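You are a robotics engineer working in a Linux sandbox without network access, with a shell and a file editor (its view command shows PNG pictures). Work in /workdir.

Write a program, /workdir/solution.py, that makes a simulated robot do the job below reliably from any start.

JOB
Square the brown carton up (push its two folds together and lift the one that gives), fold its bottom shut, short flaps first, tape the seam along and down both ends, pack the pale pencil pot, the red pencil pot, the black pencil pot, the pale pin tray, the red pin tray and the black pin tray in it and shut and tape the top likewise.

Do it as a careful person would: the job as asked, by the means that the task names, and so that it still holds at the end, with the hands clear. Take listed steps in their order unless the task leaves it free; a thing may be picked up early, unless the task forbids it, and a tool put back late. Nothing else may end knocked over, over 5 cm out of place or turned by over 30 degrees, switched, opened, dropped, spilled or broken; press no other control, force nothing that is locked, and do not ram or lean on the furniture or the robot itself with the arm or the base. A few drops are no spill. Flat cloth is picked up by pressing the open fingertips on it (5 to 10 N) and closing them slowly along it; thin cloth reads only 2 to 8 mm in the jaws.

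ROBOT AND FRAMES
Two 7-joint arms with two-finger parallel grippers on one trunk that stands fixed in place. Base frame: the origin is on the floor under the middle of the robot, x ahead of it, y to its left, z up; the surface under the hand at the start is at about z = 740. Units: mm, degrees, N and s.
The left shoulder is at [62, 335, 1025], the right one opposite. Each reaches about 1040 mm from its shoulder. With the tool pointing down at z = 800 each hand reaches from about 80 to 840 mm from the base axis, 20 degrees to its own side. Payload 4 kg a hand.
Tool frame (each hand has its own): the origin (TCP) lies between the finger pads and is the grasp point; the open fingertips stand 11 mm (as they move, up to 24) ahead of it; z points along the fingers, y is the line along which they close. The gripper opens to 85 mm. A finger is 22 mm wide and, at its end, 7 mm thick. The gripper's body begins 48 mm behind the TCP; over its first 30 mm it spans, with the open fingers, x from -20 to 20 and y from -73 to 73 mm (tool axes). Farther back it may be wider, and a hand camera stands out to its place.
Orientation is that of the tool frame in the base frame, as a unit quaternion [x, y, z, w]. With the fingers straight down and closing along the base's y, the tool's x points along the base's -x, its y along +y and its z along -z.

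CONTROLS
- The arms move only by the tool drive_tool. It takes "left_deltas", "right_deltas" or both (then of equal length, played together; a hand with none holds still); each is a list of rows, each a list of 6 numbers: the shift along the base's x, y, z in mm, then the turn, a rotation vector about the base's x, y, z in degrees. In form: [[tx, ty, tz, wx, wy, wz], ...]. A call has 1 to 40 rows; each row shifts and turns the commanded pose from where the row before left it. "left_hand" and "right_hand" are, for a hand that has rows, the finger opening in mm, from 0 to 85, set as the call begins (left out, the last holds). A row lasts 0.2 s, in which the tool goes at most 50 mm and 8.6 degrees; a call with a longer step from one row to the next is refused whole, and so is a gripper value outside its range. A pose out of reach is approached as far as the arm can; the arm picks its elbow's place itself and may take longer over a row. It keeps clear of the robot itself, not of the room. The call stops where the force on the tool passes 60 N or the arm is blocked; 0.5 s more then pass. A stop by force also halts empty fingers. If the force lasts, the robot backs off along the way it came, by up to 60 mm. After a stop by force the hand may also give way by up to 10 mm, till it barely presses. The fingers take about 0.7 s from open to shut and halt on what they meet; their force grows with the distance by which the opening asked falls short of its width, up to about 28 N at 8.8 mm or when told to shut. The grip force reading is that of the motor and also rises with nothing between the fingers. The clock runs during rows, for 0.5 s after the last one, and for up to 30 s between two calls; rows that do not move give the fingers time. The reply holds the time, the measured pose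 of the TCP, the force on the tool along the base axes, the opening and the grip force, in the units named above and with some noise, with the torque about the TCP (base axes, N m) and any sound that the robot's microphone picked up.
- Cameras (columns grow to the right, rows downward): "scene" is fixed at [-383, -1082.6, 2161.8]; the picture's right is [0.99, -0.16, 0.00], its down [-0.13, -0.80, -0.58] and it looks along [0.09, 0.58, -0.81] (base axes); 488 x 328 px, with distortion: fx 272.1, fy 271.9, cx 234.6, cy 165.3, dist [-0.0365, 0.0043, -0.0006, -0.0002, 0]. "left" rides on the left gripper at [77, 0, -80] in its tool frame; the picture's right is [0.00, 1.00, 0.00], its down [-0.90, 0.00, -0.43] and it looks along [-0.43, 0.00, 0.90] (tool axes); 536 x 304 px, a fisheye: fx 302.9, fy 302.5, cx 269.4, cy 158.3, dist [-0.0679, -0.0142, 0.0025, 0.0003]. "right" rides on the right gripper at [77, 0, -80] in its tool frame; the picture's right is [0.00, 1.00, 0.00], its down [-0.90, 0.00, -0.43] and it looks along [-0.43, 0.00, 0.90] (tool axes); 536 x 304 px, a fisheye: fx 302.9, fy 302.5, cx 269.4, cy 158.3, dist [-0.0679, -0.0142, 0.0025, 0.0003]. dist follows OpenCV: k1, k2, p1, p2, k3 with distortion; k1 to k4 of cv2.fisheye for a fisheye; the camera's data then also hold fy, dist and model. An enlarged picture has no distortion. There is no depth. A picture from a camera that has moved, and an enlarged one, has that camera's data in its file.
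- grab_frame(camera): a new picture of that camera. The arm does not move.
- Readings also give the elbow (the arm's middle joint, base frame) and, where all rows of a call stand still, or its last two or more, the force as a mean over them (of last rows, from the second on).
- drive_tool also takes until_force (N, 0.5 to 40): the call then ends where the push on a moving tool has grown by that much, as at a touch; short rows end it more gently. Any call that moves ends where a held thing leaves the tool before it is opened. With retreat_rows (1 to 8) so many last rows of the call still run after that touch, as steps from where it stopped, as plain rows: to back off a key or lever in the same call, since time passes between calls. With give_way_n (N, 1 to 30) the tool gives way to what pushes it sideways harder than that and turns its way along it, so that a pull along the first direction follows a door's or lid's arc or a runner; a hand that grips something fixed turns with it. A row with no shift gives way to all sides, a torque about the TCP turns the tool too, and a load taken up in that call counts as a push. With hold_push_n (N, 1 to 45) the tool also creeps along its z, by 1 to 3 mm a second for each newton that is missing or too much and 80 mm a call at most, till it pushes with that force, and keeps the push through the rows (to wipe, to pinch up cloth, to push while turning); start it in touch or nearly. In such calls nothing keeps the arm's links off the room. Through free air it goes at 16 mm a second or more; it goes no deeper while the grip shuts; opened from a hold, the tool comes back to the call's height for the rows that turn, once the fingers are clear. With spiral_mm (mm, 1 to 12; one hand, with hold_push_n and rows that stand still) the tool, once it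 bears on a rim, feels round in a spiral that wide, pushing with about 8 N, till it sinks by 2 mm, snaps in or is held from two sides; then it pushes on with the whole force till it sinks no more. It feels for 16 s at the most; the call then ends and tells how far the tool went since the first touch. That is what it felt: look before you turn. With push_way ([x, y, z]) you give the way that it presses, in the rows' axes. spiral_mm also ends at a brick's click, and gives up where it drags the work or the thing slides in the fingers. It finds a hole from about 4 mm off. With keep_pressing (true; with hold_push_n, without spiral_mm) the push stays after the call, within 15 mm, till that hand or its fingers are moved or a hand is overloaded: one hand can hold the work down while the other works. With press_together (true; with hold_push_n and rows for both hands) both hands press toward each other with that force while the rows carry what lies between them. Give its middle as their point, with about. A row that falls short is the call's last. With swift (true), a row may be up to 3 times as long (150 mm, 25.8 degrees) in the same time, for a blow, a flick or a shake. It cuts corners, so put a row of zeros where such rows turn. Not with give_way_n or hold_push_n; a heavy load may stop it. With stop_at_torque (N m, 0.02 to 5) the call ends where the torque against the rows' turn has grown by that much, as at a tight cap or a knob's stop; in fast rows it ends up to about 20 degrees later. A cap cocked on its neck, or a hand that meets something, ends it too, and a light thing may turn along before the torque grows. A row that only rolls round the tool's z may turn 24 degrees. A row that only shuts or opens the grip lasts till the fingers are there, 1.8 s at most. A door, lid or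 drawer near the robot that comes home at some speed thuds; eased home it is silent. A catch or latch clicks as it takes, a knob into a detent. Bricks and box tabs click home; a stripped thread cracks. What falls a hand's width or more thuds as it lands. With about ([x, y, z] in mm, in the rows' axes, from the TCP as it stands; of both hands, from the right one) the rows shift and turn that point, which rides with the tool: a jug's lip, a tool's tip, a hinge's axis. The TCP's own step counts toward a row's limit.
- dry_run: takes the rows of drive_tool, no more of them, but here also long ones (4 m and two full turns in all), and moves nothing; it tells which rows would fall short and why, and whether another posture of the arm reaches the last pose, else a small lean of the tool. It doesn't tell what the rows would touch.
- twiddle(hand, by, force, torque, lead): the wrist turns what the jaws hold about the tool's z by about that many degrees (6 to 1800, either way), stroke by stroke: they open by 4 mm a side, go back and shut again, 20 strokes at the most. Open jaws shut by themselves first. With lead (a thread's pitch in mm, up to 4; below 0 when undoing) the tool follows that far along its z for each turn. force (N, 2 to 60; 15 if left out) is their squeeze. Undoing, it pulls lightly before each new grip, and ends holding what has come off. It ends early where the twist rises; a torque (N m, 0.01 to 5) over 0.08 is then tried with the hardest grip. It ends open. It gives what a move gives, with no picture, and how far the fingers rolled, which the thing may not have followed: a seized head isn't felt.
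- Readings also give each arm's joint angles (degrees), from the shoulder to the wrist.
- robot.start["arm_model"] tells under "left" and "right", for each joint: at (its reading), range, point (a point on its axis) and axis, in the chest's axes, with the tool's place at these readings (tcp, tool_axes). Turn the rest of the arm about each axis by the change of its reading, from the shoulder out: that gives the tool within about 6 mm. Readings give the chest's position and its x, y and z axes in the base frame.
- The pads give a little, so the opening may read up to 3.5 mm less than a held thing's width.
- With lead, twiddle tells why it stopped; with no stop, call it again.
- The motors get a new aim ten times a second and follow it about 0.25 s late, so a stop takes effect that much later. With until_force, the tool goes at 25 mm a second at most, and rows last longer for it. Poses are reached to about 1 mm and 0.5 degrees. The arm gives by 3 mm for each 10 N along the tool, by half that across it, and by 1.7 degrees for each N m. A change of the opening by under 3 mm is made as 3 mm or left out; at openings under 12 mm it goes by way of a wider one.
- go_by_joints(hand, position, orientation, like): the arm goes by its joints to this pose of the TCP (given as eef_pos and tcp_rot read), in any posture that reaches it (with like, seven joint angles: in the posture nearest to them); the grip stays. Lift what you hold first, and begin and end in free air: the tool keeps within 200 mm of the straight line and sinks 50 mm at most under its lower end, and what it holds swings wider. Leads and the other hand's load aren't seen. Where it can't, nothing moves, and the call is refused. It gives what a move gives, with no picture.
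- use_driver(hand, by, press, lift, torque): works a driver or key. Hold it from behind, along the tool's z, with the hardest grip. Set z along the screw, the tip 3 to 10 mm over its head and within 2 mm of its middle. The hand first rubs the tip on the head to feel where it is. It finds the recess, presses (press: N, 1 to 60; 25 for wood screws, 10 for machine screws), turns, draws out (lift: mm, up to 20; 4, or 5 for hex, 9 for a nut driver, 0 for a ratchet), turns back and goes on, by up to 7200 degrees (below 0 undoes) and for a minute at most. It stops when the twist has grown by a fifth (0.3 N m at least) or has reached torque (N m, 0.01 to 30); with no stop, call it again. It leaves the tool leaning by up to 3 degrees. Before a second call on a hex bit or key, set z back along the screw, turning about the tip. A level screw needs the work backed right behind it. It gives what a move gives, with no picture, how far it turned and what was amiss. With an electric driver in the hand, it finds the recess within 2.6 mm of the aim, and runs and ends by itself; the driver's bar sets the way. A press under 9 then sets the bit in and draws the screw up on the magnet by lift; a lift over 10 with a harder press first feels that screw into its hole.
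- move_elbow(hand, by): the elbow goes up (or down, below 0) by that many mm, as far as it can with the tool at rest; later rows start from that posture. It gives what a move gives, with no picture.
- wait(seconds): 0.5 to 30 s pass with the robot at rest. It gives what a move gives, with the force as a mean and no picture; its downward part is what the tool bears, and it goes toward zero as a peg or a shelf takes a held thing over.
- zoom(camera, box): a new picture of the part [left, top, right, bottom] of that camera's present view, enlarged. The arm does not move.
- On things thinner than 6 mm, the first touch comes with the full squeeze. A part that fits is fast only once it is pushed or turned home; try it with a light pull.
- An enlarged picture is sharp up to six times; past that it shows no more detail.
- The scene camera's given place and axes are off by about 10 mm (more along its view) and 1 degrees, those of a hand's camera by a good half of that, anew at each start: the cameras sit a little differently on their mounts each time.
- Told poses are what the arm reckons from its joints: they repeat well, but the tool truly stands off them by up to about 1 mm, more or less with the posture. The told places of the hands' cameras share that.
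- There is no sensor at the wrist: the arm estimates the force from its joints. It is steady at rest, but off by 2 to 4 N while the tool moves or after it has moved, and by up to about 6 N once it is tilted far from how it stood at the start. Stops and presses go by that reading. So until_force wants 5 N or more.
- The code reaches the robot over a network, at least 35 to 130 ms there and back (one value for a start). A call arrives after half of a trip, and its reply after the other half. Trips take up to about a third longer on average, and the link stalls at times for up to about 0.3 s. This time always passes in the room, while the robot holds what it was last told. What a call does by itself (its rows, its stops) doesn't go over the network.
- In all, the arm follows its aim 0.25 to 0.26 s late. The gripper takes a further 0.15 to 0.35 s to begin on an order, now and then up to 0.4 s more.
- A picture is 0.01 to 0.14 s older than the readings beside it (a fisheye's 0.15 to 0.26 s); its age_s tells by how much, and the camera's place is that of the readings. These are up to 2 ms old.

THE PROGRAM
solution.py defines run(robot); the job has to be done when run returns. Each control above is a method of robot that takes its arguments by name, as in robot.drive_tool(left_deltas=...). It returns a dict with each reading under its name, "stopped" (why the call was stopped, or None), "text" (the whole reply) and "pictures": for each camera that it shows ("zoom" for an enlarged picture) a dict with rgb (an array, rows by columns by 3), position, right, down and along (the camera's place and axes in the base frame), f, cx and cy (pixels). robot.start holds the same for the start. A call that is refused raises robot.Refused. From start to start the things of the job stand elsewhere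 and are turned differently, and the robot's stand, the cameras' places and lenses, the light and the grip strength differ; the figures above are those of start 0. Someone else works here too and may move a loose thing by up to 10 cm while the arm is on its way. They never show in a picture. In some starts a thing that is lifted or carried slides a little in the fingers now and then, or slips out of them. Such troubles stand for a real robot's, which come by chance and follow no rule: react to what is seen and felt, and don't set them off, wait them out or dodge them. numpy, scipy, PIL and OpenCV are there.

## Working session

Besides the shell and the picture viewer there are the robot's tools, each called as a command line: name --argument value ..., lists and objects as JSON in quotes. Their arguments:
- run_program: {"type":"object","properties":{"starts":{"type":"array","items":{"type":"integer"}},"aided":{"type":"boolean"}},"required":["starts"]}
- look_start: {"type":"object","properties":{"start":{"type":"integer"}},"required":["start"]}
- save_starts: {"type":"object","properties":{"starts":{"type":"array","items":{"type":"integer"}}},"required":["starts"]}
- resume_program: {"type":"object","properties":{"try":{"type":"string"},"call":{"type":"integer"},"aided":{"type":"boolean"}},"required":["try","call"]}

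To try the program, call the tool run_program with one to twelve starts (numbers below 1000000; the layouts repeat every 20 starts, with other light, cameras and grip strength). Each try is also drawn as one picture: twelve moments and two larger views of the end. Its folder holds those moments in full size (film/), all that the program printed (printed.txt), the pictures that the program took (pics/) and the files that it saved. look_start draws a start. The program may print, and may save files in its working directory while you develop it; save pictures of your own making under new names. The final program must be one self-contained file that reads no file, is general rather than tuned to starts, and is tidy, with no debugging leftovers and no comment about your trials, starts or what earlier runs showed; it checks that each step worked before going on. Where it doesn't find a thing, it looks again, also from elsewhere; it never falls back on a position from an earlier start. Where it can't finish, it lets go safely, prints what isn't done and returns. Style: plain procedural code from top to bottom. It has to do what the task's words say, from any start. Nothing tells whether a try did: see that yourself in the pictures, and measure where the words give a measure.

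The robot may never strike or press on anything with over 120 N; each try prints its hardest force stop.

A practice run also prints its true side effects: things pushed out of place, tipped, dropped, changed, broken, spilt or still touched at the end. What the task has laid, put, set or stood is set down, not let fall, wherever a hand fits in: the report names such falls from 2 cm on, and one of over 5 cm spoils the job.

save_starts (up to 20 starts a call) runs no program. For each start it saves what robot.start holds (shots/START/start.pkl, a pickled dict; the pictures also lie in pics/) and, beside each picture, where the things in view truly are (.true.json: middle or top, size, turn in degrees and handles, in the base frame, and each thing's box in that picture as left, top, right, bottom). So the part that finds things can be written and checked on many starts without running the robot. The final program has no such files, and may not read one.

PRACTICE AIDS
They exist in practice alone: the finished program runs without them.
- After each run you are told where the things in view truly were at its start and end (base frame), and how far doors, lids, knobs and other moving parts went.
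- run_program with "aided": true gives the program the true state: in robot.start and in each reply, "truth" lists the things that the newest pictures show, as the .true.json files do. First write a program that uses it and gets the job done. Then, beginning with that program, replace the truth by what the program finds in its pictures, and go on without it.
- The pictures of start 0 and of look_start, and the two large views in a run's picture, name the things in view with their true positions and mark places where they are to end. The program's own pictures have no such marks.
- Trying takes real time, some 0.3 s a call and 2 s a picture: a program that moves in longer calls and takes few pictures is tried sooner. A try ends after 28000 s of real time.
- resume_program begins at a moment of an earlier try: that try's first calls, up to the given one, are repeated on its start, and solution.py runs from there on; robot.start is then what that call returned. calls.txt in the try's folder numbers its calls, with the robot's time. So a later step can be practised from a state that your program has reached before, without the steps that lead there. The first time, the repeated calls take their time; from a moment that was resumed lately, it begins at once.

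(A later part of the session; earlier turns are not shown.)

```bash
cd /workdir; cat s/d_plan.py
```

```text
# ---------------------------------------------------------------- poses of the hands at their work

def holding_at(point, rotation, offset):
    """The pose that has the tool-frame offset at the point."""
    return point - rotation @ np.array(offset, float), rotation


def touching(point, normal, rotation, gap=0, finger=0):
    """The pose with the fingertips (or finger -1 or 1 alone) against a surface."""
    slope = np.abs(normal @ rotation)
    stand_off = 11 * slope[0] + (3.5 if finger else gap / 2 + 7) * slope[1]
    return holding_at(point + normal * stand_off, rotation, (0, finger * (gap / 2 + 3.5), tip_reach(gap)))


def view_pose(eye, target, picture_down):
    along = unit(np.subtract(target, eye))
    down = unit(picture_down - along * (picture_down @ along))
    return holding_at(np.array(eye, float), np.column_stack([np.cross(down, along), down, along]) @ CAMERA_AXES.T, CAMERA_AT)


def squaring_pose(hand, place, angle, apart=0):
    """Fingertips at a fold of the flat carton, its walls opened by angle; past square, it tips up."""
    u = heading(place[2])[0]
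    foot = np.array([*place[:2], TABLE]) + u * np.interp(angle, [10, 70], [30, 110])
    squeeze, tipped = np.interp(angle, [2, 10, 25, 60], [10, 8, 3, 1]) - apart, max(0, angle - 82) * 47 / 53
    wall = angle - tipped
    if hand == 'left':
        lean, overlap = np.interp(angle, [15, 80, 100], [6, 15, 28]), 0
        point = foot - u * (220 * cos(tipped) - squeeze + 3 * sin(wall)) + UP * (2.5 + 220 * sin(tipped))
    else:
        lean, overlap = np.interp(angle, [30, 80, 135], [10, -15, 0]), np.interp(angle, [25, 60], [0, 3])
        point = foot + u * (160 * cos(wall) - squeeze + 3 * sin(wall)) + UP * (3.1 + 160 * sin(wall))
    out = SIDE[hand] * u
    return holding_at(point, tool_axes(-UP * cos(lean) - out * sin(lean), out), (-11, 0, tip_reach(50) - overlap))


def dragging_pose(place, away, height):
    """Two fingertips over the flat carton, that far from its middle line."""
    u, v = heading(place[2])
    return touching(np.array([*place[:2], TABLE + height]) + 60 * u + away * v, UP, tool_axes(-UP, v), 85)


def carrying_path(hand, name, place, goal_name, goal, style):
    """A hand's path as it presses on an end wall and lifts the carton to goal. To give it a new attitude,
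    it rolls it a quarter turn away from the robot."""
    lean, roll = style
    start, end = carton_frame(name, place)[0], carton_frame(goal_name, np.r_[goal[:3], 0])[0]
    u, v = heading(place[2])
    out, back = SIDE[hand] * u, UP * cos(roll) - v * sin(roll)
    rotation = tool_axes(-out * sin(lean) - back * cos(lean), back)
    spot = 110 * out + (25 * UP if name == 'lying carton' else 2 * UP - 25 * v)

    def pose(share, height, stand_off):
        rolled = turn(UP, share * (goal[2] - place[2])) @ turn(u, -90 * share * (goal_name != name))
        middle = np.r_[(start + share * (end - start))[:2], height]
        return holding_at(middle + rolled @ (spot + out * stand_off), rolled @ rotation, (11, 0, tip_reach(SPREAD)))
    return ([pose(0, start[2], 28), pose(0, start[2], -4)] + [pose(s, TABLE + 235, -4) for s in np.linspace(0, 1, 7)]
            + [pose(1, end[2] + 15, -4), pose(1, end[2], -4), pose(1, end[2], 28)])


def top_of(name):
    """The middle of the standing carton's top, at the height of the long flaps' hinges, and u and v."""
    middle, axes = carton_frame(name, now.places[name])
    return middle + HALF_HEIGHT * UP, axes[:, 0], axes[:, 1]


def flap_face(top, out, short, angle, reach):
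    """A point of an upper flap, reach from its hinge and folded in by angle, and its outer normal."""
    hinge = top + (112 * out - 4 * UP if short else 82 * out)
    return hinge + reach * (UP * cos(angle) - out * sin(angle)), out * cos(angle) + UP * sin(angle)


def gun_grip(slant):
    """The hand's pose on the handle in the gun's frame, slanted back from the roll's axle."""
    return np.array([-50.0, -17, 2]), tool_axes([sin(slant), 0, -cos(slant)], np.array([1.0, 0, 0]))


def on_lying_gun(place, grip):
    rotation = turn(UP, place[2])
    return np.array([*place[:2], GUN_HEIGHT]) + rotation @ grip[0], rotation @ grip[1]


def on_taping_gun(roller, u, pitch, grip):
    """The hand's pose with the gun's roller at that point and its handle pitched up from -u."""
    nose, back = u * cos(pitch) - UP * sin(pitch), u * sin(pitch) + UP * cos(pitch)
    rotation = np.column_stack([nose, back, np.cross(nose, back)])
    return roller + rotation @ (grip[0] - ROLLER), rotation @ grip[1]


def rolling_pose(point, normal, u, pitch, grip, force):
    """The hand's pose that presses the roller on the point, allowing for how the arm and the grip give."""
    lever = on_taping_gun(0, u, pitch, grip)[0] / 145
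    give = force * (0.35 * normal + np.cross(np.cross(lever, normal), lever))
    return on_taping_gun(point + 12 * normal - give, u, pitch, grip)


def roller_on_wall(top, u, grip, end, height, force, stand_off=0):
    point = top + end * (111.5 + stand_off) * u + height * UP
    return rolling_pose(point, end * u, u, 122 if end > 0 else np.interp(stand_off, [10, 95], [38, 58]), grip, force)


def roller_on_top(top, u, grip, along, pitch, force, stand_off=0):
    return rolling_pose(top + along * u + (2.5 + stand_off) * UP, UP, u, pitch, grip, force)


def taping_path(name, place):
    """The right hand's way, roughly, as it lays a strip of tape."""
    middle, axes = carton_frame(name, place)
    work = middle + HALF_HEIGHT * UP, axes[:, 0], gun_grip(50)
    return [roller_on_wall(*work, 1, 0, 0, 70), roller_on_wall(*work, 1, -LEG, 8),
            *[roller_on_top(*work, 0, pitch, 8) for pitch in (118, 92, 66, 40)],
            roller_on_top(*work, -101, 38, 8), roller_on_wall(*work, -1, -LEG, 8)]


def steadying_poses(name, place):
    """The left hand's poses that hold the long flaps down for the tape: astride the seam, and beside it."""
    middle, axes = carton_frame(name, place)
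    u, v, _ = axes.T
    spot = middle + (HALF_HEIGHT + 1.5) * UP - 60 * u
    return (touching(spot, UP, tool_axes(-UP * cos(35) + u * sin(35), UP), 80),
            touching(spot + 62 * v, UP, tool_axes(0.9 * u - 0.55 * v - UP, v)))


def overturning_path(place, goal):
    """The hand's path as it lifts the overturned gun by the end of its handle till it hangs, and the path
    that lays it down at goal, right side up, its nose trailing on the table."""
    def arc(pose, nose, angles):
        return [shifted(pose, 282 * (nose * (1 - cos(angle)) + UP * sin(angle))) for angle in angles]
    nose = heading(place[2])[0]
    pick = on_lying_gun(place, (HANDLE_END * [1, -1, 1], tool_axes(-UP, np.array([-1.0, 0, 0]))))
    put = on_lying_gun(goal, (HANDLE_END, gun_grip(50)[1]))
    up, down = arc(pick, nose, np.linspace(0, 80, 9)), arc(put, heading(goal[2])[0], np.linspace(90, 0, 16))
    return [shifted(pick, 100 * UP), *up, shifted(up[-1], 50 * UP), shifted(down[0], 45 * UP)], down


def tipping_path(name, goal, leans, flip):
    """From above a fallen pot or tray, gripped across its width, to goal. On the way the hand's lean changes
    so that the side that lay ahead comes on top."""
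    def pose(place, lean):
        u = heading(place[2])[0]
        fingers = u * sin(lean) - UP * cos(lean)
        return shape(name, place)[0].mean(0) - 15 * fingers, tool_axes(fingers, flip * (u * cos(lean) + UP * sin(lean)))
    pick, put = pose(now.places[name], leans[0]), pose(tipped(goal, leans), leans[1])
    return [shifted(pick, 110 * UP), pick, shifted(pick, 110 * UP), shifted(put, 110 * UP), put]


def tipped(place, leans):
    """The place of a fallen pot or tray once the hand has changed its lean so, seen from the hand's side."""
    if leans[0] == leans[1]:
        return place
    return np.r_[place[:3], Rotation.from_matrix(spin([0, -90, 0]) @ spin(place[3:])).as_rotvec(degrees=True)]


def item_grip(name):
    """The hand's pose astride a wall of a pot or tray, in a frame under the thing's middle that is turned
    like the carton it will stand in, and that frame's place in the carton."""
    column = list(ITEMS).index(name) % 3
    row, toward_middle = (44, -6) if ITEMS[name] is POT else (-31, 12)
    position = np.array([(23, 23, -23)[column], toward_middle, ITEMS[name][2] - 20 + tip_reach(0)])
    floor = (8, 4, 8)[column]
    return (position, tool_axes(-UP, np.array([0, toward_middle, 0]))), np.array([(-64, -4, 64)[column], row, floor])


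def item_path(name, quarter, goal=None):
    """From above a pot or tray, gripped by one of its walls, to its place in the carton or to goal on the table."""
    (grip, slot), place, carton = item_grip(name), now.places[name], now.places['upright carton']
    at_table, in_carton = turn(UP, place[2] + 90 * quarter), turn(UP, carton[2])
    pick = np.array([*place[:2], TABLE]) + at_table @ grip[0], at_table @ grip[1]
    if goal is None:
        put = np.array([*carton[:2], TABLE]) + in_carton @ (slot + grip[0]), in_carton @ grip[1]
    else:
        put = shifted(pick, np.r_[goal[:2] - place[:2], 0])
    low, high = 85 * UP, (2 * HALF_HEIGHT + FLAP + 25) * UP
    clear_of_leaflet = shifted(pick, [min(0, put[0][0] + 60 - pick[0][0]), 0, 0])
    path = [shifted(pick, 100 * UP), pick, shifted(pick, low)]
    if goal is not None:
        return path + [shifted(clear_of_leaflet, low), shifted(put, low), put]
    way = (clear_of_leaflet[0] - [*carton[:2], 0]) * [1, 1, 0]
    if np.linalg.norm(way) > 240:
        beside = shifted(clear_of_leaflet, 240 * unit(way) - way)
        path += [shifted(clear_of_leaflet, low), shifted(beside, low)]
    return path + [shifted(path[-1], high - low), shifted(put, high), put]


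# ---------------------------------------------------------------- choosing places and grips

def skin(solids):
    """Points spread over the solids' surfaces."""
    points = []
    for solid in solids:
        if len(solid) == 8:
            edges = solid[[4, 2, 1]] - solid[0]
            grid = block(*[np.linspace(0, 1, min(9, int(np.linalg.norm(edge) / 22) + 2)) for edge in edges])
            solid = solid[0] + grid[(grid % 1 == 0).any(1)] @ edges
        points.append(solid)
    return np.vstack(points)


def hand_skin(poses, gap):
    points = skin(hand_blocks(gap))
    return np.vstack([points @ rotation.T + position for position, rotation in poses])


def obstacles(places):
    """The bounding planes of each solid of these things."""
    return [np.unique(ConvexHull(solid).equations.round(3), axis=0)
            for name, place in places.items() for solid in shape(name, place)]


def clearance(points, planes):
    return min((points @ plane[:, :3].T + plane[:, 3]).max(1).min() for plane in planes)


def crowding(points, planes, room):
    """A cost that is 0 with room to spare and leaps at a touch."""
    clear = clearance(points, planes)
    return (4 * max(0, 1 - clear / room)) ** 2 + 50 * (clear < 1)


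def stretch(hand, poses):
    """A cost for poses that bring the wrist too near the shoulder or too far from it."""
    spans = [np.linalg.norm(position - WRIST * rotation[:, 2] - SHOULDER[hand]) for position, rotation in poses]
    return (max(0, 285 - min(spans), max(spans) - 700) / 10) ** 2


def overhang(points):
    """How far the points reach past the table's edge."""
    return (points[:, :2] @ now.table_edges[:, :2].T + now.table_edges[:, 2]).max()


def cheapest(options, preference, *costs):
    """The option with the least sum of its preference and costs, and that sum. Cheap costs come first."""
    queue = sorted((preference(option), 0, i) for i, option in enumerate(options))
    while queue[0][1] < len(costs):
        total, counted, i = queue.pop(0)
        insort(queue, (total + costs[counted](options[i]), counted + 1, i))
    return options[queue[0][2]], queue[0][0]


def between(first, second, count=5):
    return np.linspace(first, second, count)


def sliding(name, goal):
    """A cost for coming too near other things while sliding to goal."""
    place, planes = now.places[name], obstacles(others(name))
    room = min(12, clearance(skin(shape(name, place)), planes)) - 2
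    return max(0, room - clearance(skin([s for p in between(place, goal, 9) for s in shape(name, p)]), planes)) ** 2


def handy_place(in_the_way=lambda place: 0):
    """The nearest place to slide the gun to, where it is easy to take up."""
    gun, planes = now.places['tape gun'], obstacles(others('tape gun'))

    def footing(place):
        body, pose = skin(shape('tape gun', place)), on_lying_gun(place, gun_grip(50))
        return (max(0, overhang(body) + 15) / 4) ** 2 + crowding(np.vstack([body, hand_skin([pose], 45)]), planes, 25)

    def taking(place):
        pose = on_lying_gun(place, gun_grip(50))
        return least_strain('right', [shifted(pose, 320 * UP), pose]) / 2
    options = [gun] + [np.r_[gun[:2] + (x, y), yaw] for x in range(-120, 161, 40) for y in range(-200, 161, 40)
                       for yaw in (np.clip(gun[2], -25, 45), 0, 15, 30)]
    return cheapest(options, lambda p: (p != gun).any() * (1.5 + np.linalg.norm((p - gun) / [150, 150, 60])),
                    in_the_way, footing, lambda p: sliding('tape gun', p), taking)[0]


def parking_place():
    """A handy place for the gun that leaves room for the carton."""
    at_fold = hand_skin([squaring_pose('right', now.places['flat carton'], 2, 45)], 50)
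    return handy_place(lambda place: (max(0, np.vstack(shape('tape gun', place))[:, 1].max() + 480) / 25) ** 2
                       + crowding(at_fold, obstacles({'tape gun': place}), 10))


def way_with_gun(path):
    """Waypoints that take the gun to the start of the path: clear of everything, no higher than need be,
    and turning it the way round that suits the arm."""
    planes, bulk = obstacles(others('tape gun')) + [TABLE_TOP], skin(now.load + hand_blocks(22))
    start, ways = now.aim['right'], []
    for height in (860, 900, 940, 990, 1040, 1090, 1150):
        first, last = raised('right', start, height), raised('right', path[0], height)
        short = turn_between(first[1], last[1])
        ways += [[(first[0] + share * (last[0] - first[0]), spin(share * rotation_vector) @ first[1])
                  for share in np.linspace(0, 1, 13)] for rotation_vector in (short, short - 360 * unit(short + 1e-6))]
    return cheapest(ways, lambda way: (way[6][0][2] - TABLE) / 25,
                    lambda way: crowding(np.vstack([bulk @ rotation.T + position for position, rotation in way]), planes, 40),
                    lambda way: strain('right', joints_of('right')[None], [start] + way + path)[0])[0]


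def squared_place(flat):
    """Where the carton will lie on its side once it is squared."""
    return np.r_[flat[:2] + 18 * heading(flat[2])[0][:2], flat[2], 12, np.zeros(8)]


def squaring_place():
    """The nearest place for the flat carton where the fingers get at both folds, and after that at both ends."""
    carton, planes = now.places['flat carton'], obstacles(others('flat carton'))

    def paths(place):
        return {hand: [squaring_pose(hand, place, 2, 16)] + [squaring_pose(hand, place, a) for a in (40, 82, 135)]
                for hand in HANDS}

    def lifting(place):
        ends = 'lying carton', squared_place(place), 'inverted carton', place
        return sum(min(stretch(hand, carrying_path(hand, *ends, style)[:3]) for style in STYLES) for hand in HANDS)

    def dragging(place):
        return sliding('flat carton', place) + (max(0, overhang(skin(shape('flat carton', place))) - 25) / 5) ** 2
    options = [carton + shift for shift in product(range(-60, 61, 15), range(-120, 91, 15), (-20, -10, 0, 10))]
    return cheapest(options, lambda p: (p != carton).any() * (2 + np.linalg.norm((p - carton) / [40, 40, 10])),
                    lambda p: crowding(hand_skin(sum(paths(p).values(), []), 50), planes, 6), lifting, dragging,
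                    lambda p: sum(least_strain(hand, path) for hand, path in paths(p).items()) / 4)[0]


def carrying_style(hand, name, place, goal_name, goal, planes):
    """How the hand best leans and rolls to take the carton to goal, and the cost of that."""
    def path(style):
        return carrying_path(hand, name, place, goal_name, goal, style)
    return cheapest(STYLES, lambda style: (58 - style[0]) / 10 + stretch(hand, path(style)),
                    lambda style: crowding(hand_skin(path(style)[:2] + path(style)[-2:], SPREAD),
                                           planes + [TABLE_TOP], 12),
                    lambda style: least_strain(hand, path(style)[1::3] + path(style)[-1:]) / 2)


def carton_at(x, y, yaw, upper=(0, 0, 0, 0), lower=(0, 0, 0, 0)):
    return np.array([x, y, yaw, 0, *upper, *lower], float)


def resting_place(goal):
    """Where the carton lies on its side on its way to standing upright at goal."""
    return carton_at(*goal[:2] + 35 * heading(goal[2])[1][:2], goal[2], lower=goal[8:])


def taping_reach(place):
    """The cost of taping there: at the left end the right wrist lies far across, near the mast and the left arm."""
    u, v = heading(place[2])
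    wrist = place[:2] - (460 * u + 190 * v)[:2]
    return ((max(0, 110 - wrist[0]) / 25) ** 2 + (max(0, wrist[1] - 80) / 45) ** 2
            + ((place[0] - 450) / 110) ** 2 + ((place[1] + 300) / 150) ** 2 + ((place[2] + 73) / 20) ** 2)


def work_place(name, goal_name):
    """Where to stand the carton: free all round, fit for taping, and where the hands can take it."""
    place, things = now.places[name], others(name)
    planes, leaflet = obstacles(things), obstacles({'leaflet': things['leaflet']})
    gun_home = obstacles({'tape gun': now.gun_home})
    gun_hand = hand_skin([on_lying_gun(now.gun_home, gun_grip(0))], 45)
    upright = goal_name == 'upright carton'

    def footing(goal):
        body = skin(shape(goal_name, goal))
        above = skin([block((-190, 190), (-170, 170), (75, 200))]) @ turn(UP, goal[2]).T + carton_frame(goal_name, goal)[0]
        cost = taping_reach(goal) + crowding(body, planes, 50 if upright else 25) + crowding(above, leaflet, 15)
        cost += stretch('left', [shifted(pose, 40 * UP) for pose in steadying_poses(goal_name, goal)])
        if upright:
            cost += crowding(skin(shape('lying carton', resting_place(goal))), planes, 15)
            cost += crowding(body, gun_home, 10) + crowding(gun_hand, obstacles({goal_name: goal}), 8)
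        return cost + max(0, overhang(body) + 20) ** 2

    def carrying(goal):
        stops = [(name, place)] + [('lying carton', resting_place(goal))] * upright + [(goal_name, goal)]
        return sum(carrying_style(hand, *first, *second, planes)[1]
                   for first, second in zip(stops, stops[1:]) for hand in HANDS) / 2
    options = [carton_at(*p, lower=(90 * upright,) * 4)
               for p in product(range(340, 601, 20), range(-420, -59, 20), (-90, -80, -70, -60))]
    options = sorted(sorted(options, key=taping_reach)[:600], key=footing)
    return cheapest([goal for yaw in (-90, -80, -70, -60) for goal in [o for o in options if o[2] == yaw][:4]],
                    footing, lambda goal: least_strain('right', taping_path(goal_name, goal)) / 3, carrying)[0]


def open_place(name, room):
    """A place within both hands' reach for a pot or tray, with that much room round it if there is any."""
    planes = obstacles(others(name))

    def footing(goal):
        body = skin(shape(name, goal))
        return crowding(body, planes, room) + max(0, overhang(body) + 40) ** 2
    goals = [np.r_[x, y, now.places[name][2:]] for x in range(280, 561, 20) for y in range(-140, 201, 20)]
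    return cheapest(goals, lambda goal: np.linalg.norm(goal[:2] - [420, 0]) / 60, footing)[0]


def tipping_choice(name):
    """The hand, the goal, the leans and the camera's side that do best to give a fallen pot or tray a quarter
    turn. Where it lies too close to something for that, it is only moved."""
    planes, place = obstacles(others(name)), open_place(name, 110)
    options = [(hand, np.r_[place[:2], yaw, place[3:]], *way) for hand in HANDS for yaw in range(-180, 180, 30)
               for way in (((-20, 70), 1), ((-45, 45), 1), ((-45, 45), -1), ((0, 0), 1), ((0, 0), -1))]
    return cheapest(options, lambda option: 20 * (option[2] == (0, 0)) + stretch(option[0], tipping_path(name, *option[1:])),
                    lambda option: crowding(hand_skin(tipping_path(name, *option[1:]), 72), planes, 15),
                    lambda option: least_strain(option[0], tipping_path(name, *option[1:])))[0]


def packing_choice(name):
    """The hand and the wall to grip that do best for a pot or tray. Where no hand reaches both the thing
    and the carton, also a place where the left hand leaves it for the right."""
    planes = obstacles(others(name))
    quarters = range(4) if ITEMS[name] is POT else (1, 3)

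    def choice(hands, goal):
        return cheapest([(hand, quarter, goal) for hand in hands for quarter in quarters],
                        lambda option: stretch(option[0], item_path(name, *option[1:])),
                        lambda option: crowding(hand_skin(item_path(name, *option[1:])[:3], 24), planes, 8),
                        lambda option: least_strain(option[0], item_path(name, *option[1:])))
    direct = choice(HANDS, None)
    if direct[1] < 10:
        return direct[0]
    relay = choice(['left'], open_place(name, 50))
    return relay[0] if relay[1] + 6 < direct[1] else direct[0]
```

```bash
cd /workdir; sed -n 1,350p s/e_job.py
```

```text
# ---------------------------------------------------------------- looking

def shoot(hand):
    picture = now.robot.grab_frame(camera=hand)['pictures'][hand]
    return read_picture(hand, picture, {h: (pose_of(h), gap_of(h)) for h in HANDS})


def shoot_from(views):
    """A shot from each of the hands' poses."""
    travel(views, 85, give=120)
    shots = []
    for poses in zip(*views.values()):
        move({hand: [pose] for hand, pose in zip(views, poses)}, rest=1, give=np.inf)
        shots += [shoot(hand) for hand in views]
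    return shots


def shoot_whole_table():
    views = {}
    for hand, middle in (('left', 120), ('right', -380)):
        out = -SIDE[hand]
        views[hand] = [view_pose((x, middle + out * y, z), (to_x, middle + out * to_y, TABLE), -heading(-out * roll)[0])
                       for x, y, z, to_x, to_y, roll in ((420, -60, 1170, 480, 40, 70), (470, 0, 1340, 490, 0, 0),
                                                         (440, 60, 1170, 480, -80, -80), (460, 0, 1170, 420, -70, 0))]
    return shoot_from(views)


def survey():
    """Find the table and all the things on it, and calibrate the cameras on them."""
    shots = shoot_whole_table()
    regions = {'flat carton': ((470, -260, -90), 280, 45), 'tape gun': ((480, -550, 0), 280, 75),
               'leaflet': ((740, -240, -90), 280, 36)}
    regions.update({name: ((480, 140, 0), 400, 45 if size is POT else 90) for name, size in ITEMS.items()})
    now.places = {name: search(name, shots, np.array(region[0], float), *region[1:])[0] for name, region in regions.items()}
    calibrate(shots)
    found = {name: locate(name, shots, *region, trusted=False) for name, region in regions.items()}
    now.places = {name: place for name, (place, sure) in found.items()}
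    calibrate(shots)
    now.table_edges = table_edges(shots)
    for name, (place, sure) in found.items():
        if sure < (0.4 if name == 'leaflet' else SURE):
            look_at(name)
    now.gun_home = now.gun_parking = now.places['tape gun']


def views_of(name, place, offsets):
    """Views of a thing; offsets are outward, away from the robot, and up. Each hand looks at the carton from
    its own side, while the nearer hand alone looks at a small thing, more from above."""
    u, v = heading(place[2] if name in SQUARED else -90)
    hands = [HANDS[int(place[1] < -50)]] if name in LIES else HANDS
    middle = np.array([*place[:2], TABLE + 60])
    return {hand: [view_pose(middle + SIDE[hand] * (out - 190 * (name in LIES)) * u + away * v + up * UP, middle - 25 * v, -v)
                   for out, away, up in offsets] for hand in hands}


def apart(first, second):
    return np.linalg.norm([*(first - second)[:2], 2 * ((first[2] - second[2] + 180) % 360 - 180)])


def glance(name, hands, tolerance=12):
    """Whether the hands, as they stand, see the thing still in its place. Its place is brought up to date."""
    expected, shots = now.places[name], [shoot(hand) for hand in hands]
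    place, sure = locate(name, shots, expected, 130, 90 if name in ITEMS else 45)
    report(name, place, sure, shots)
    if sure >= SURE:
        now.places[name] = place
    return sure >= GLIMPSED and apart(place, expected) < tolerance


def check_still(name, hands):
    """A last look before the fingers touch a thing."""
    expected = now.places[name]
    if not glance(name, hands):
        raise Failed(f'the {name} is no longer where it was')
    now.places[name] = expected


def look_for(guesses, offset=(210, -30, 400)):
    """Find a thing afresh by the best of the guesses at its name and place, from further places if need be."""
    def rank(name, place, sure):
        """The taped carton looks much the same whichever way up it is, but for where the tape is."""
        return sure + (0.3 * taped_ends(name, place, now.shots).mean() if name in SQUARED and place[4:].max() > 60 else 0)
    for offsets, span in (([offset], 130), ([(130, -110, 520), (280, 40, 460)], 280), (None, 600)):
        views, found = offsets and views_of(*guesses[0], offsets), []
        for hand in set(HANDS) - set(views or HANDS):
            stand_by(hand)
        now.shots = shoot_from(views) if views else shoot_whole_table()
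        for name, guess in guesses:
            found.append((name, *locate(name, now.shots, guess, span, 180 if name in LIES else 45)))
            report(*found[-1], now.shots)
            if name in LIES and found[-1][2] > 0.92:
                break
        name, place, sure = max(found, key=lambda entry: rank(*entry))
        if sure >= (0.4 if name == 'leaflet' else 0.72 if name != now.lost or not views else 0.82):
            now.places = others(*dict(guesses)) | {name: place}
            return name
    raise Failed(f'the {name} is not to be found')


def look_at(name):
    place = now.places[name]
    lies = [np.r_[place[:3], lie] for lie in [()] + LIES.get(name, [])]
    look_for([(name, guess) for guess in [place] + lies[len(place) == 3:] * (name in LIES)])


def come_near(name, plan, gap, **how):
    """Bring the hands to the start of the paths that plan gives, till the thing is seen to be still in place."""
    for _ in range(4):
        expected, paths = now.places[name], plan()
        travel(paths, gap, **how)
        if glance(name, list(paths)):
            return
        if now.places[name] is expected:
            look_at(name)
            if len(now.places[name]) != len(expected):
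                raise Failed(f'the {name} has fallen over')
            if apart(now.places[name], expected) < 12:
                return travel(plan(), gap, **how)
    raise Failed(f'the {name} does not stay in one place')


# ---------------------------------------------------------------- the tape gun

def take(name, hand, grip, width):
    """Shut the fingers, which should stop at that width."""
    opening = gap_of(hand)
    set_fingers(hand, 0)
    if not width[0] < gap_of(hand) < width[1]:
        set_fingers(hand, round(min(opening, 85)))
        raise Failed(f'the fingers missed the {name}')
    position, rotation = pose_of(hand)
    now.held, now.holder, now.grip = name, hand, grip
    now.load = [(solid - position) @ rotation for solid in shape(name, now.places[name])]


def grip_gun(slant, onward=[]):
    grip = gun_grip(slant)

    def path():
        pose = on_lying_gun(now.places['tape gun'], grip)
        return [shifted(pose, 30 * UP - 80 * pose[1][:, 2]), shifted(pose, 40 * UP), pose]
    come_near('tape gun', lambda: {'right': path() + onward}, 45, like=GUN_POSTURE if slant else None)
    move({'right': path()[1:2]}, step=15, rest=1)
    if not glance('tape gun', ['right']):
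        raise Failed('the tape gun is no longer under the hand')
    descend({'right': path()[1:]})
    take('tape gun', 'right', grip, (16, 27))


def release_gun(place):
    now.held, now.places['tape gun'] = None, place
    set_fingers('right', 45)
    move({'right': [shifted(now.aim['right'], 70 * UP)]}, step=20)


def find_gun():
    if not glance('tape gun', ['right'], 50):
        look_at('tape gun')
        if len(now.places['tape gun']) > 3:
            raise Failed('the tape gun has fallen over')


def slide_gun(goal):
    """Slide the gun along the table, if it is not there yet."""
    for _ in range(3):
        if apart(now.places['tape gun'], goal) < 12:
            return
        grip_gun(0, [on_lying_gun(place, gun_grip(0)) for place in between(now.places['tape gun'], goal)])
        move({'right': [on_lying_gun(place, now.grip) for place in between(now.places['tape gun'], goal)]},
             step=12, swing=4, rest=1)
        release_gun(goal)
        find_gun()
    raise Failed('the tape gun does not go where it should')


def bring_gun(goal):
    """Get the gun to goal: slide it where the way is free, else carry it."""
    if sliding('tape gun', goal):
        slide_gun(handy_place())
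        grip_gun(50)
        put_gun_down(goal)
    slide_gun(goal)


def push_gun_over():
    """Push the gun, which stands on its edge, over on to its plate."""
    def path():
        place = now.places['tape gun']
        top = shape('tape gun', place)[0].mean(0) + 58 * UP
        way = unit(turn(UP, place[2]) @ spin(place[3:]) @ -UP * [1, 1, 0])
        rotation = tool_axes(-UP, np.cross(way, UP) * np.sign(way[1]))
        return [(top + along * way + rise * UP, rotation) for along, rise in ((-60, 110), (-60, 0), (45, 0), (45, 110))]
    come_near('tape gun', lambda: {'right': path()}, 0)
    descend({'right': path()[1:2]})
    move({'right': path()[2:]}, step=8)


def turn_gun_over():
    """Lift the gun, which lies on its roll, till it hangs, and lay it down on its plate."""
    def paths():
        return overturning_path(now.places['tape gun'], now.gun_parking)
    come_near('tape gun', lambda: {'right': sum(paths(), [])}, 45)
    up, down = paths()
    descend({'right': up[1:2]})
    take('tape gun', 'right', None, (16, 27))
    move({'right': up[2:]}, step=20, swing=6, rest=3)
    move({'right': [shifted(down[0], -30 * UP)]}, step=4, rest=1, touch=6)
    lower_by = down[0][0] - now.aim['right'][0]
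    move({'right': [shifted(pose, -lower_by * share) for pose, share in zip(down, np.linspace(1, 0, len(down)))]},
         step=12, rest=1)
    release_gun(now.gun_parking)


def right_gun():
    """Get the gun to lie on its plate, if it has fallen otherwise."""
    for _ in range(3):
        if len(now.places['tape gun']) == 3:
            return
        stand_by('left')
        if now.places['tape gun'][3] > 135:
            turn_gun_over()
        else:
            push_gun_over()
        look_at('tape gun')
    raise Failed('the tape gun does not come to lie on its plate')


def park_gun():
    now.gun_parking = parking_place()
    slide_gun(now.gun_parking)


def check_grip():
    """See how the gun sits in the fingers, by the red hub of its roll."""
    (position, rotation), shot = pose_of('right'), shoot('right')

    def grip_at(change):
        return now.grip[0] + change[:3], spin(change[3:]) @ now.grip[1]

    def hub(change):
        grip = grip_at(change)
        return [position + (drum(*HUB[:2], 37.5, HUB[2:]) - grip[0]) @ grip[1] @ rotation.T]
    tape = shot.rgb[..., 1] - shot.rgb[..., 2]
    shot.clear[:] = 1
    shot.rgb, level = np.dstack([tape] * 3), 0.4 * np.percentile(np.append(tape[shot.warm > 0.9], 0.5), 80)
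    change, sure = fit(hub, np.zeros(6), np.array([10, 1, 8, 1.5, 10, 1.5]), [shot], (16, 9, 4, 2), lambda _: level - tape)
    report('grip', change, sure, [shot], hub(change))
    if sure < 0.5 or gap_of('right') < 16:
        raise Failed('the tape gun has turned in the fingers')
    now.grip = grip_at(change)


def carry_gun(path):
    way = way_with_gun(path)
    report('height', joints_of('right'), way[6][0][2], [])
    move({'right': way + path[:1]}, step=20, swing=7, rest=1)


def put_gun_down(place):
    carry_gun([shifted(on_lying_gun(place, now.grip), rise * UP) for rise in (80, 0)])
    check_grip()
    pose = on_lying_gun(place, now.grip)
    move({'right': [shifted(pose, 15 * UP)]}, step=20)
    move({'right': [shifted(pose, -4 * UP)]}, step=3, rest=1, touch=7)
    release_gun(place)
    find_gun()


# ---------------------------------------------------------------- squaring and turning the carton

def drag_flat_carton(goal):
    """Slide the flat carton with two fingertips pressed on it."""
    def path(away):
        start = now.places['flat carton']
        return ([dragging_pose(start, away, height) for height in (200, 25)]
                + [dragging_pose(place, away, 3) for place in between(start, goal)] + [dragging_pose(goal, away, 25)])
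    planes = obstacles(others('flat carton'))
    away = cheapest(range(-85, 86, 17), lambda away: (away + 85) / 100 + stretch('right', path(away)),
                    lambda away: crowding(hand_skin(path(away), 85), planes, 15),
                    lambda away: least_strain('right', path(away)))[0]
    come_near('flat carton', lambda: {'right': path(away)}, 85)
    move({'right': path(away)[1:2]})
    move({'right': path(away)[2:]}, step=5, swing=2)
    now.places['flat carton'] = goal
    look_at('flat carton')


def square_up():
    """Push the folds together till the walls rise, bend them well past square, and let them come back."""
    def poses(angles, apart=0, rise=0):
        return {hand: [shifted(squaring_pose(hand, now.places['flat carton'], angle, apart), rise * UP) for angle in angles]
                for hand in HANDS}

    def approach():
        for _ in range(2):
            goal = squaring_place()
            if np.array_equal(goal, now.places['flat carton']):
                break
            drag_flat_carton(goal)
        return {hand: poses([2], 16, 150)[hand] + way for hand, way in poses([2, 80, 135]).items()}
    if 'flat carton' not in now.places:
        return
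    come_near('flat carton', approach, 50)
    move(poses([2], 16, 30), rest=1)
    if not glance('flat carton', HANDS):
        raise Failed('the flat carton is no longer between the hands')
    descend(poses([2], 16))
    now.outcomes = [('lying carton', squared_place(now.places['flat carton']))]
    move(poses([2]), step=3, give=15)
    move(poses(np.arange(4, 136, 2.5)), rest=4, give=15)
    move(poses(np.arange(132, 84, -2.5)), rest=1, give=15)
    move(poses([85], 40), step=8)
    if look_for(now.outcomes + [('flat carton', now.places['flat carton'])]) == 'flat carton':
        raise Failed('the carton has fallen flat again')


def attitudes(place):
    """The four ways up that the carton may be once its bottom is taped."""
    return [(name, carton_at(*place[:3], **{end: (90,) * 4})) for name, end in (
        ('lying carton', 'lower'), ('upright carton', 'lower'), ('lying carton', 'upper'), ('inverted carton', 'upper'))]


def carry(goal_name, goal):
    """Take the carton between both hands to goal."""
    def paths():
        ends = name, now.places[name], goal_name, goal
        return {hand: carrying_path(hand, *ends, styles[hand]) for hand in HANDS}

    def approach():
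        planes = obstacles(others(name))
        styles.update({hand: carrying_style(hand, name, now.places[name], goal_name, goal, planes)[0] for hand in HANDS})
        return {hand: [shifted(path[0], 130 * UP)] + path for hand, path in paths().items()}
    name, styles = carton(), {}
    come_near(name, approach, SPREAD)
    descend({hand: path[:1] for hand, path in paths().items()})
    now.outcomes = attitudes(goal) if now.places[name][4:].max() > 60 else [(goal_name, goal), (name, now.places[name])]
    for first, last, step in ((1, 2, 6), (2, 10, 18), (10, 11, 5), (11, 12, 6)):
        move({hand: path[first:last] for hand, path in paths().items()}, step=step, swing=5, give=12)
        report('carry', None, 0, [])
    if look_for(now.outcomes) != goal_name or apart(now.places[goal_name], goal) > 60:
        raise Failed('the carton has not come along')


def stand_bottom_up():
    carry('inverted carton', work_place(carton(), 'inverted carton'))


def stand_upright():
```

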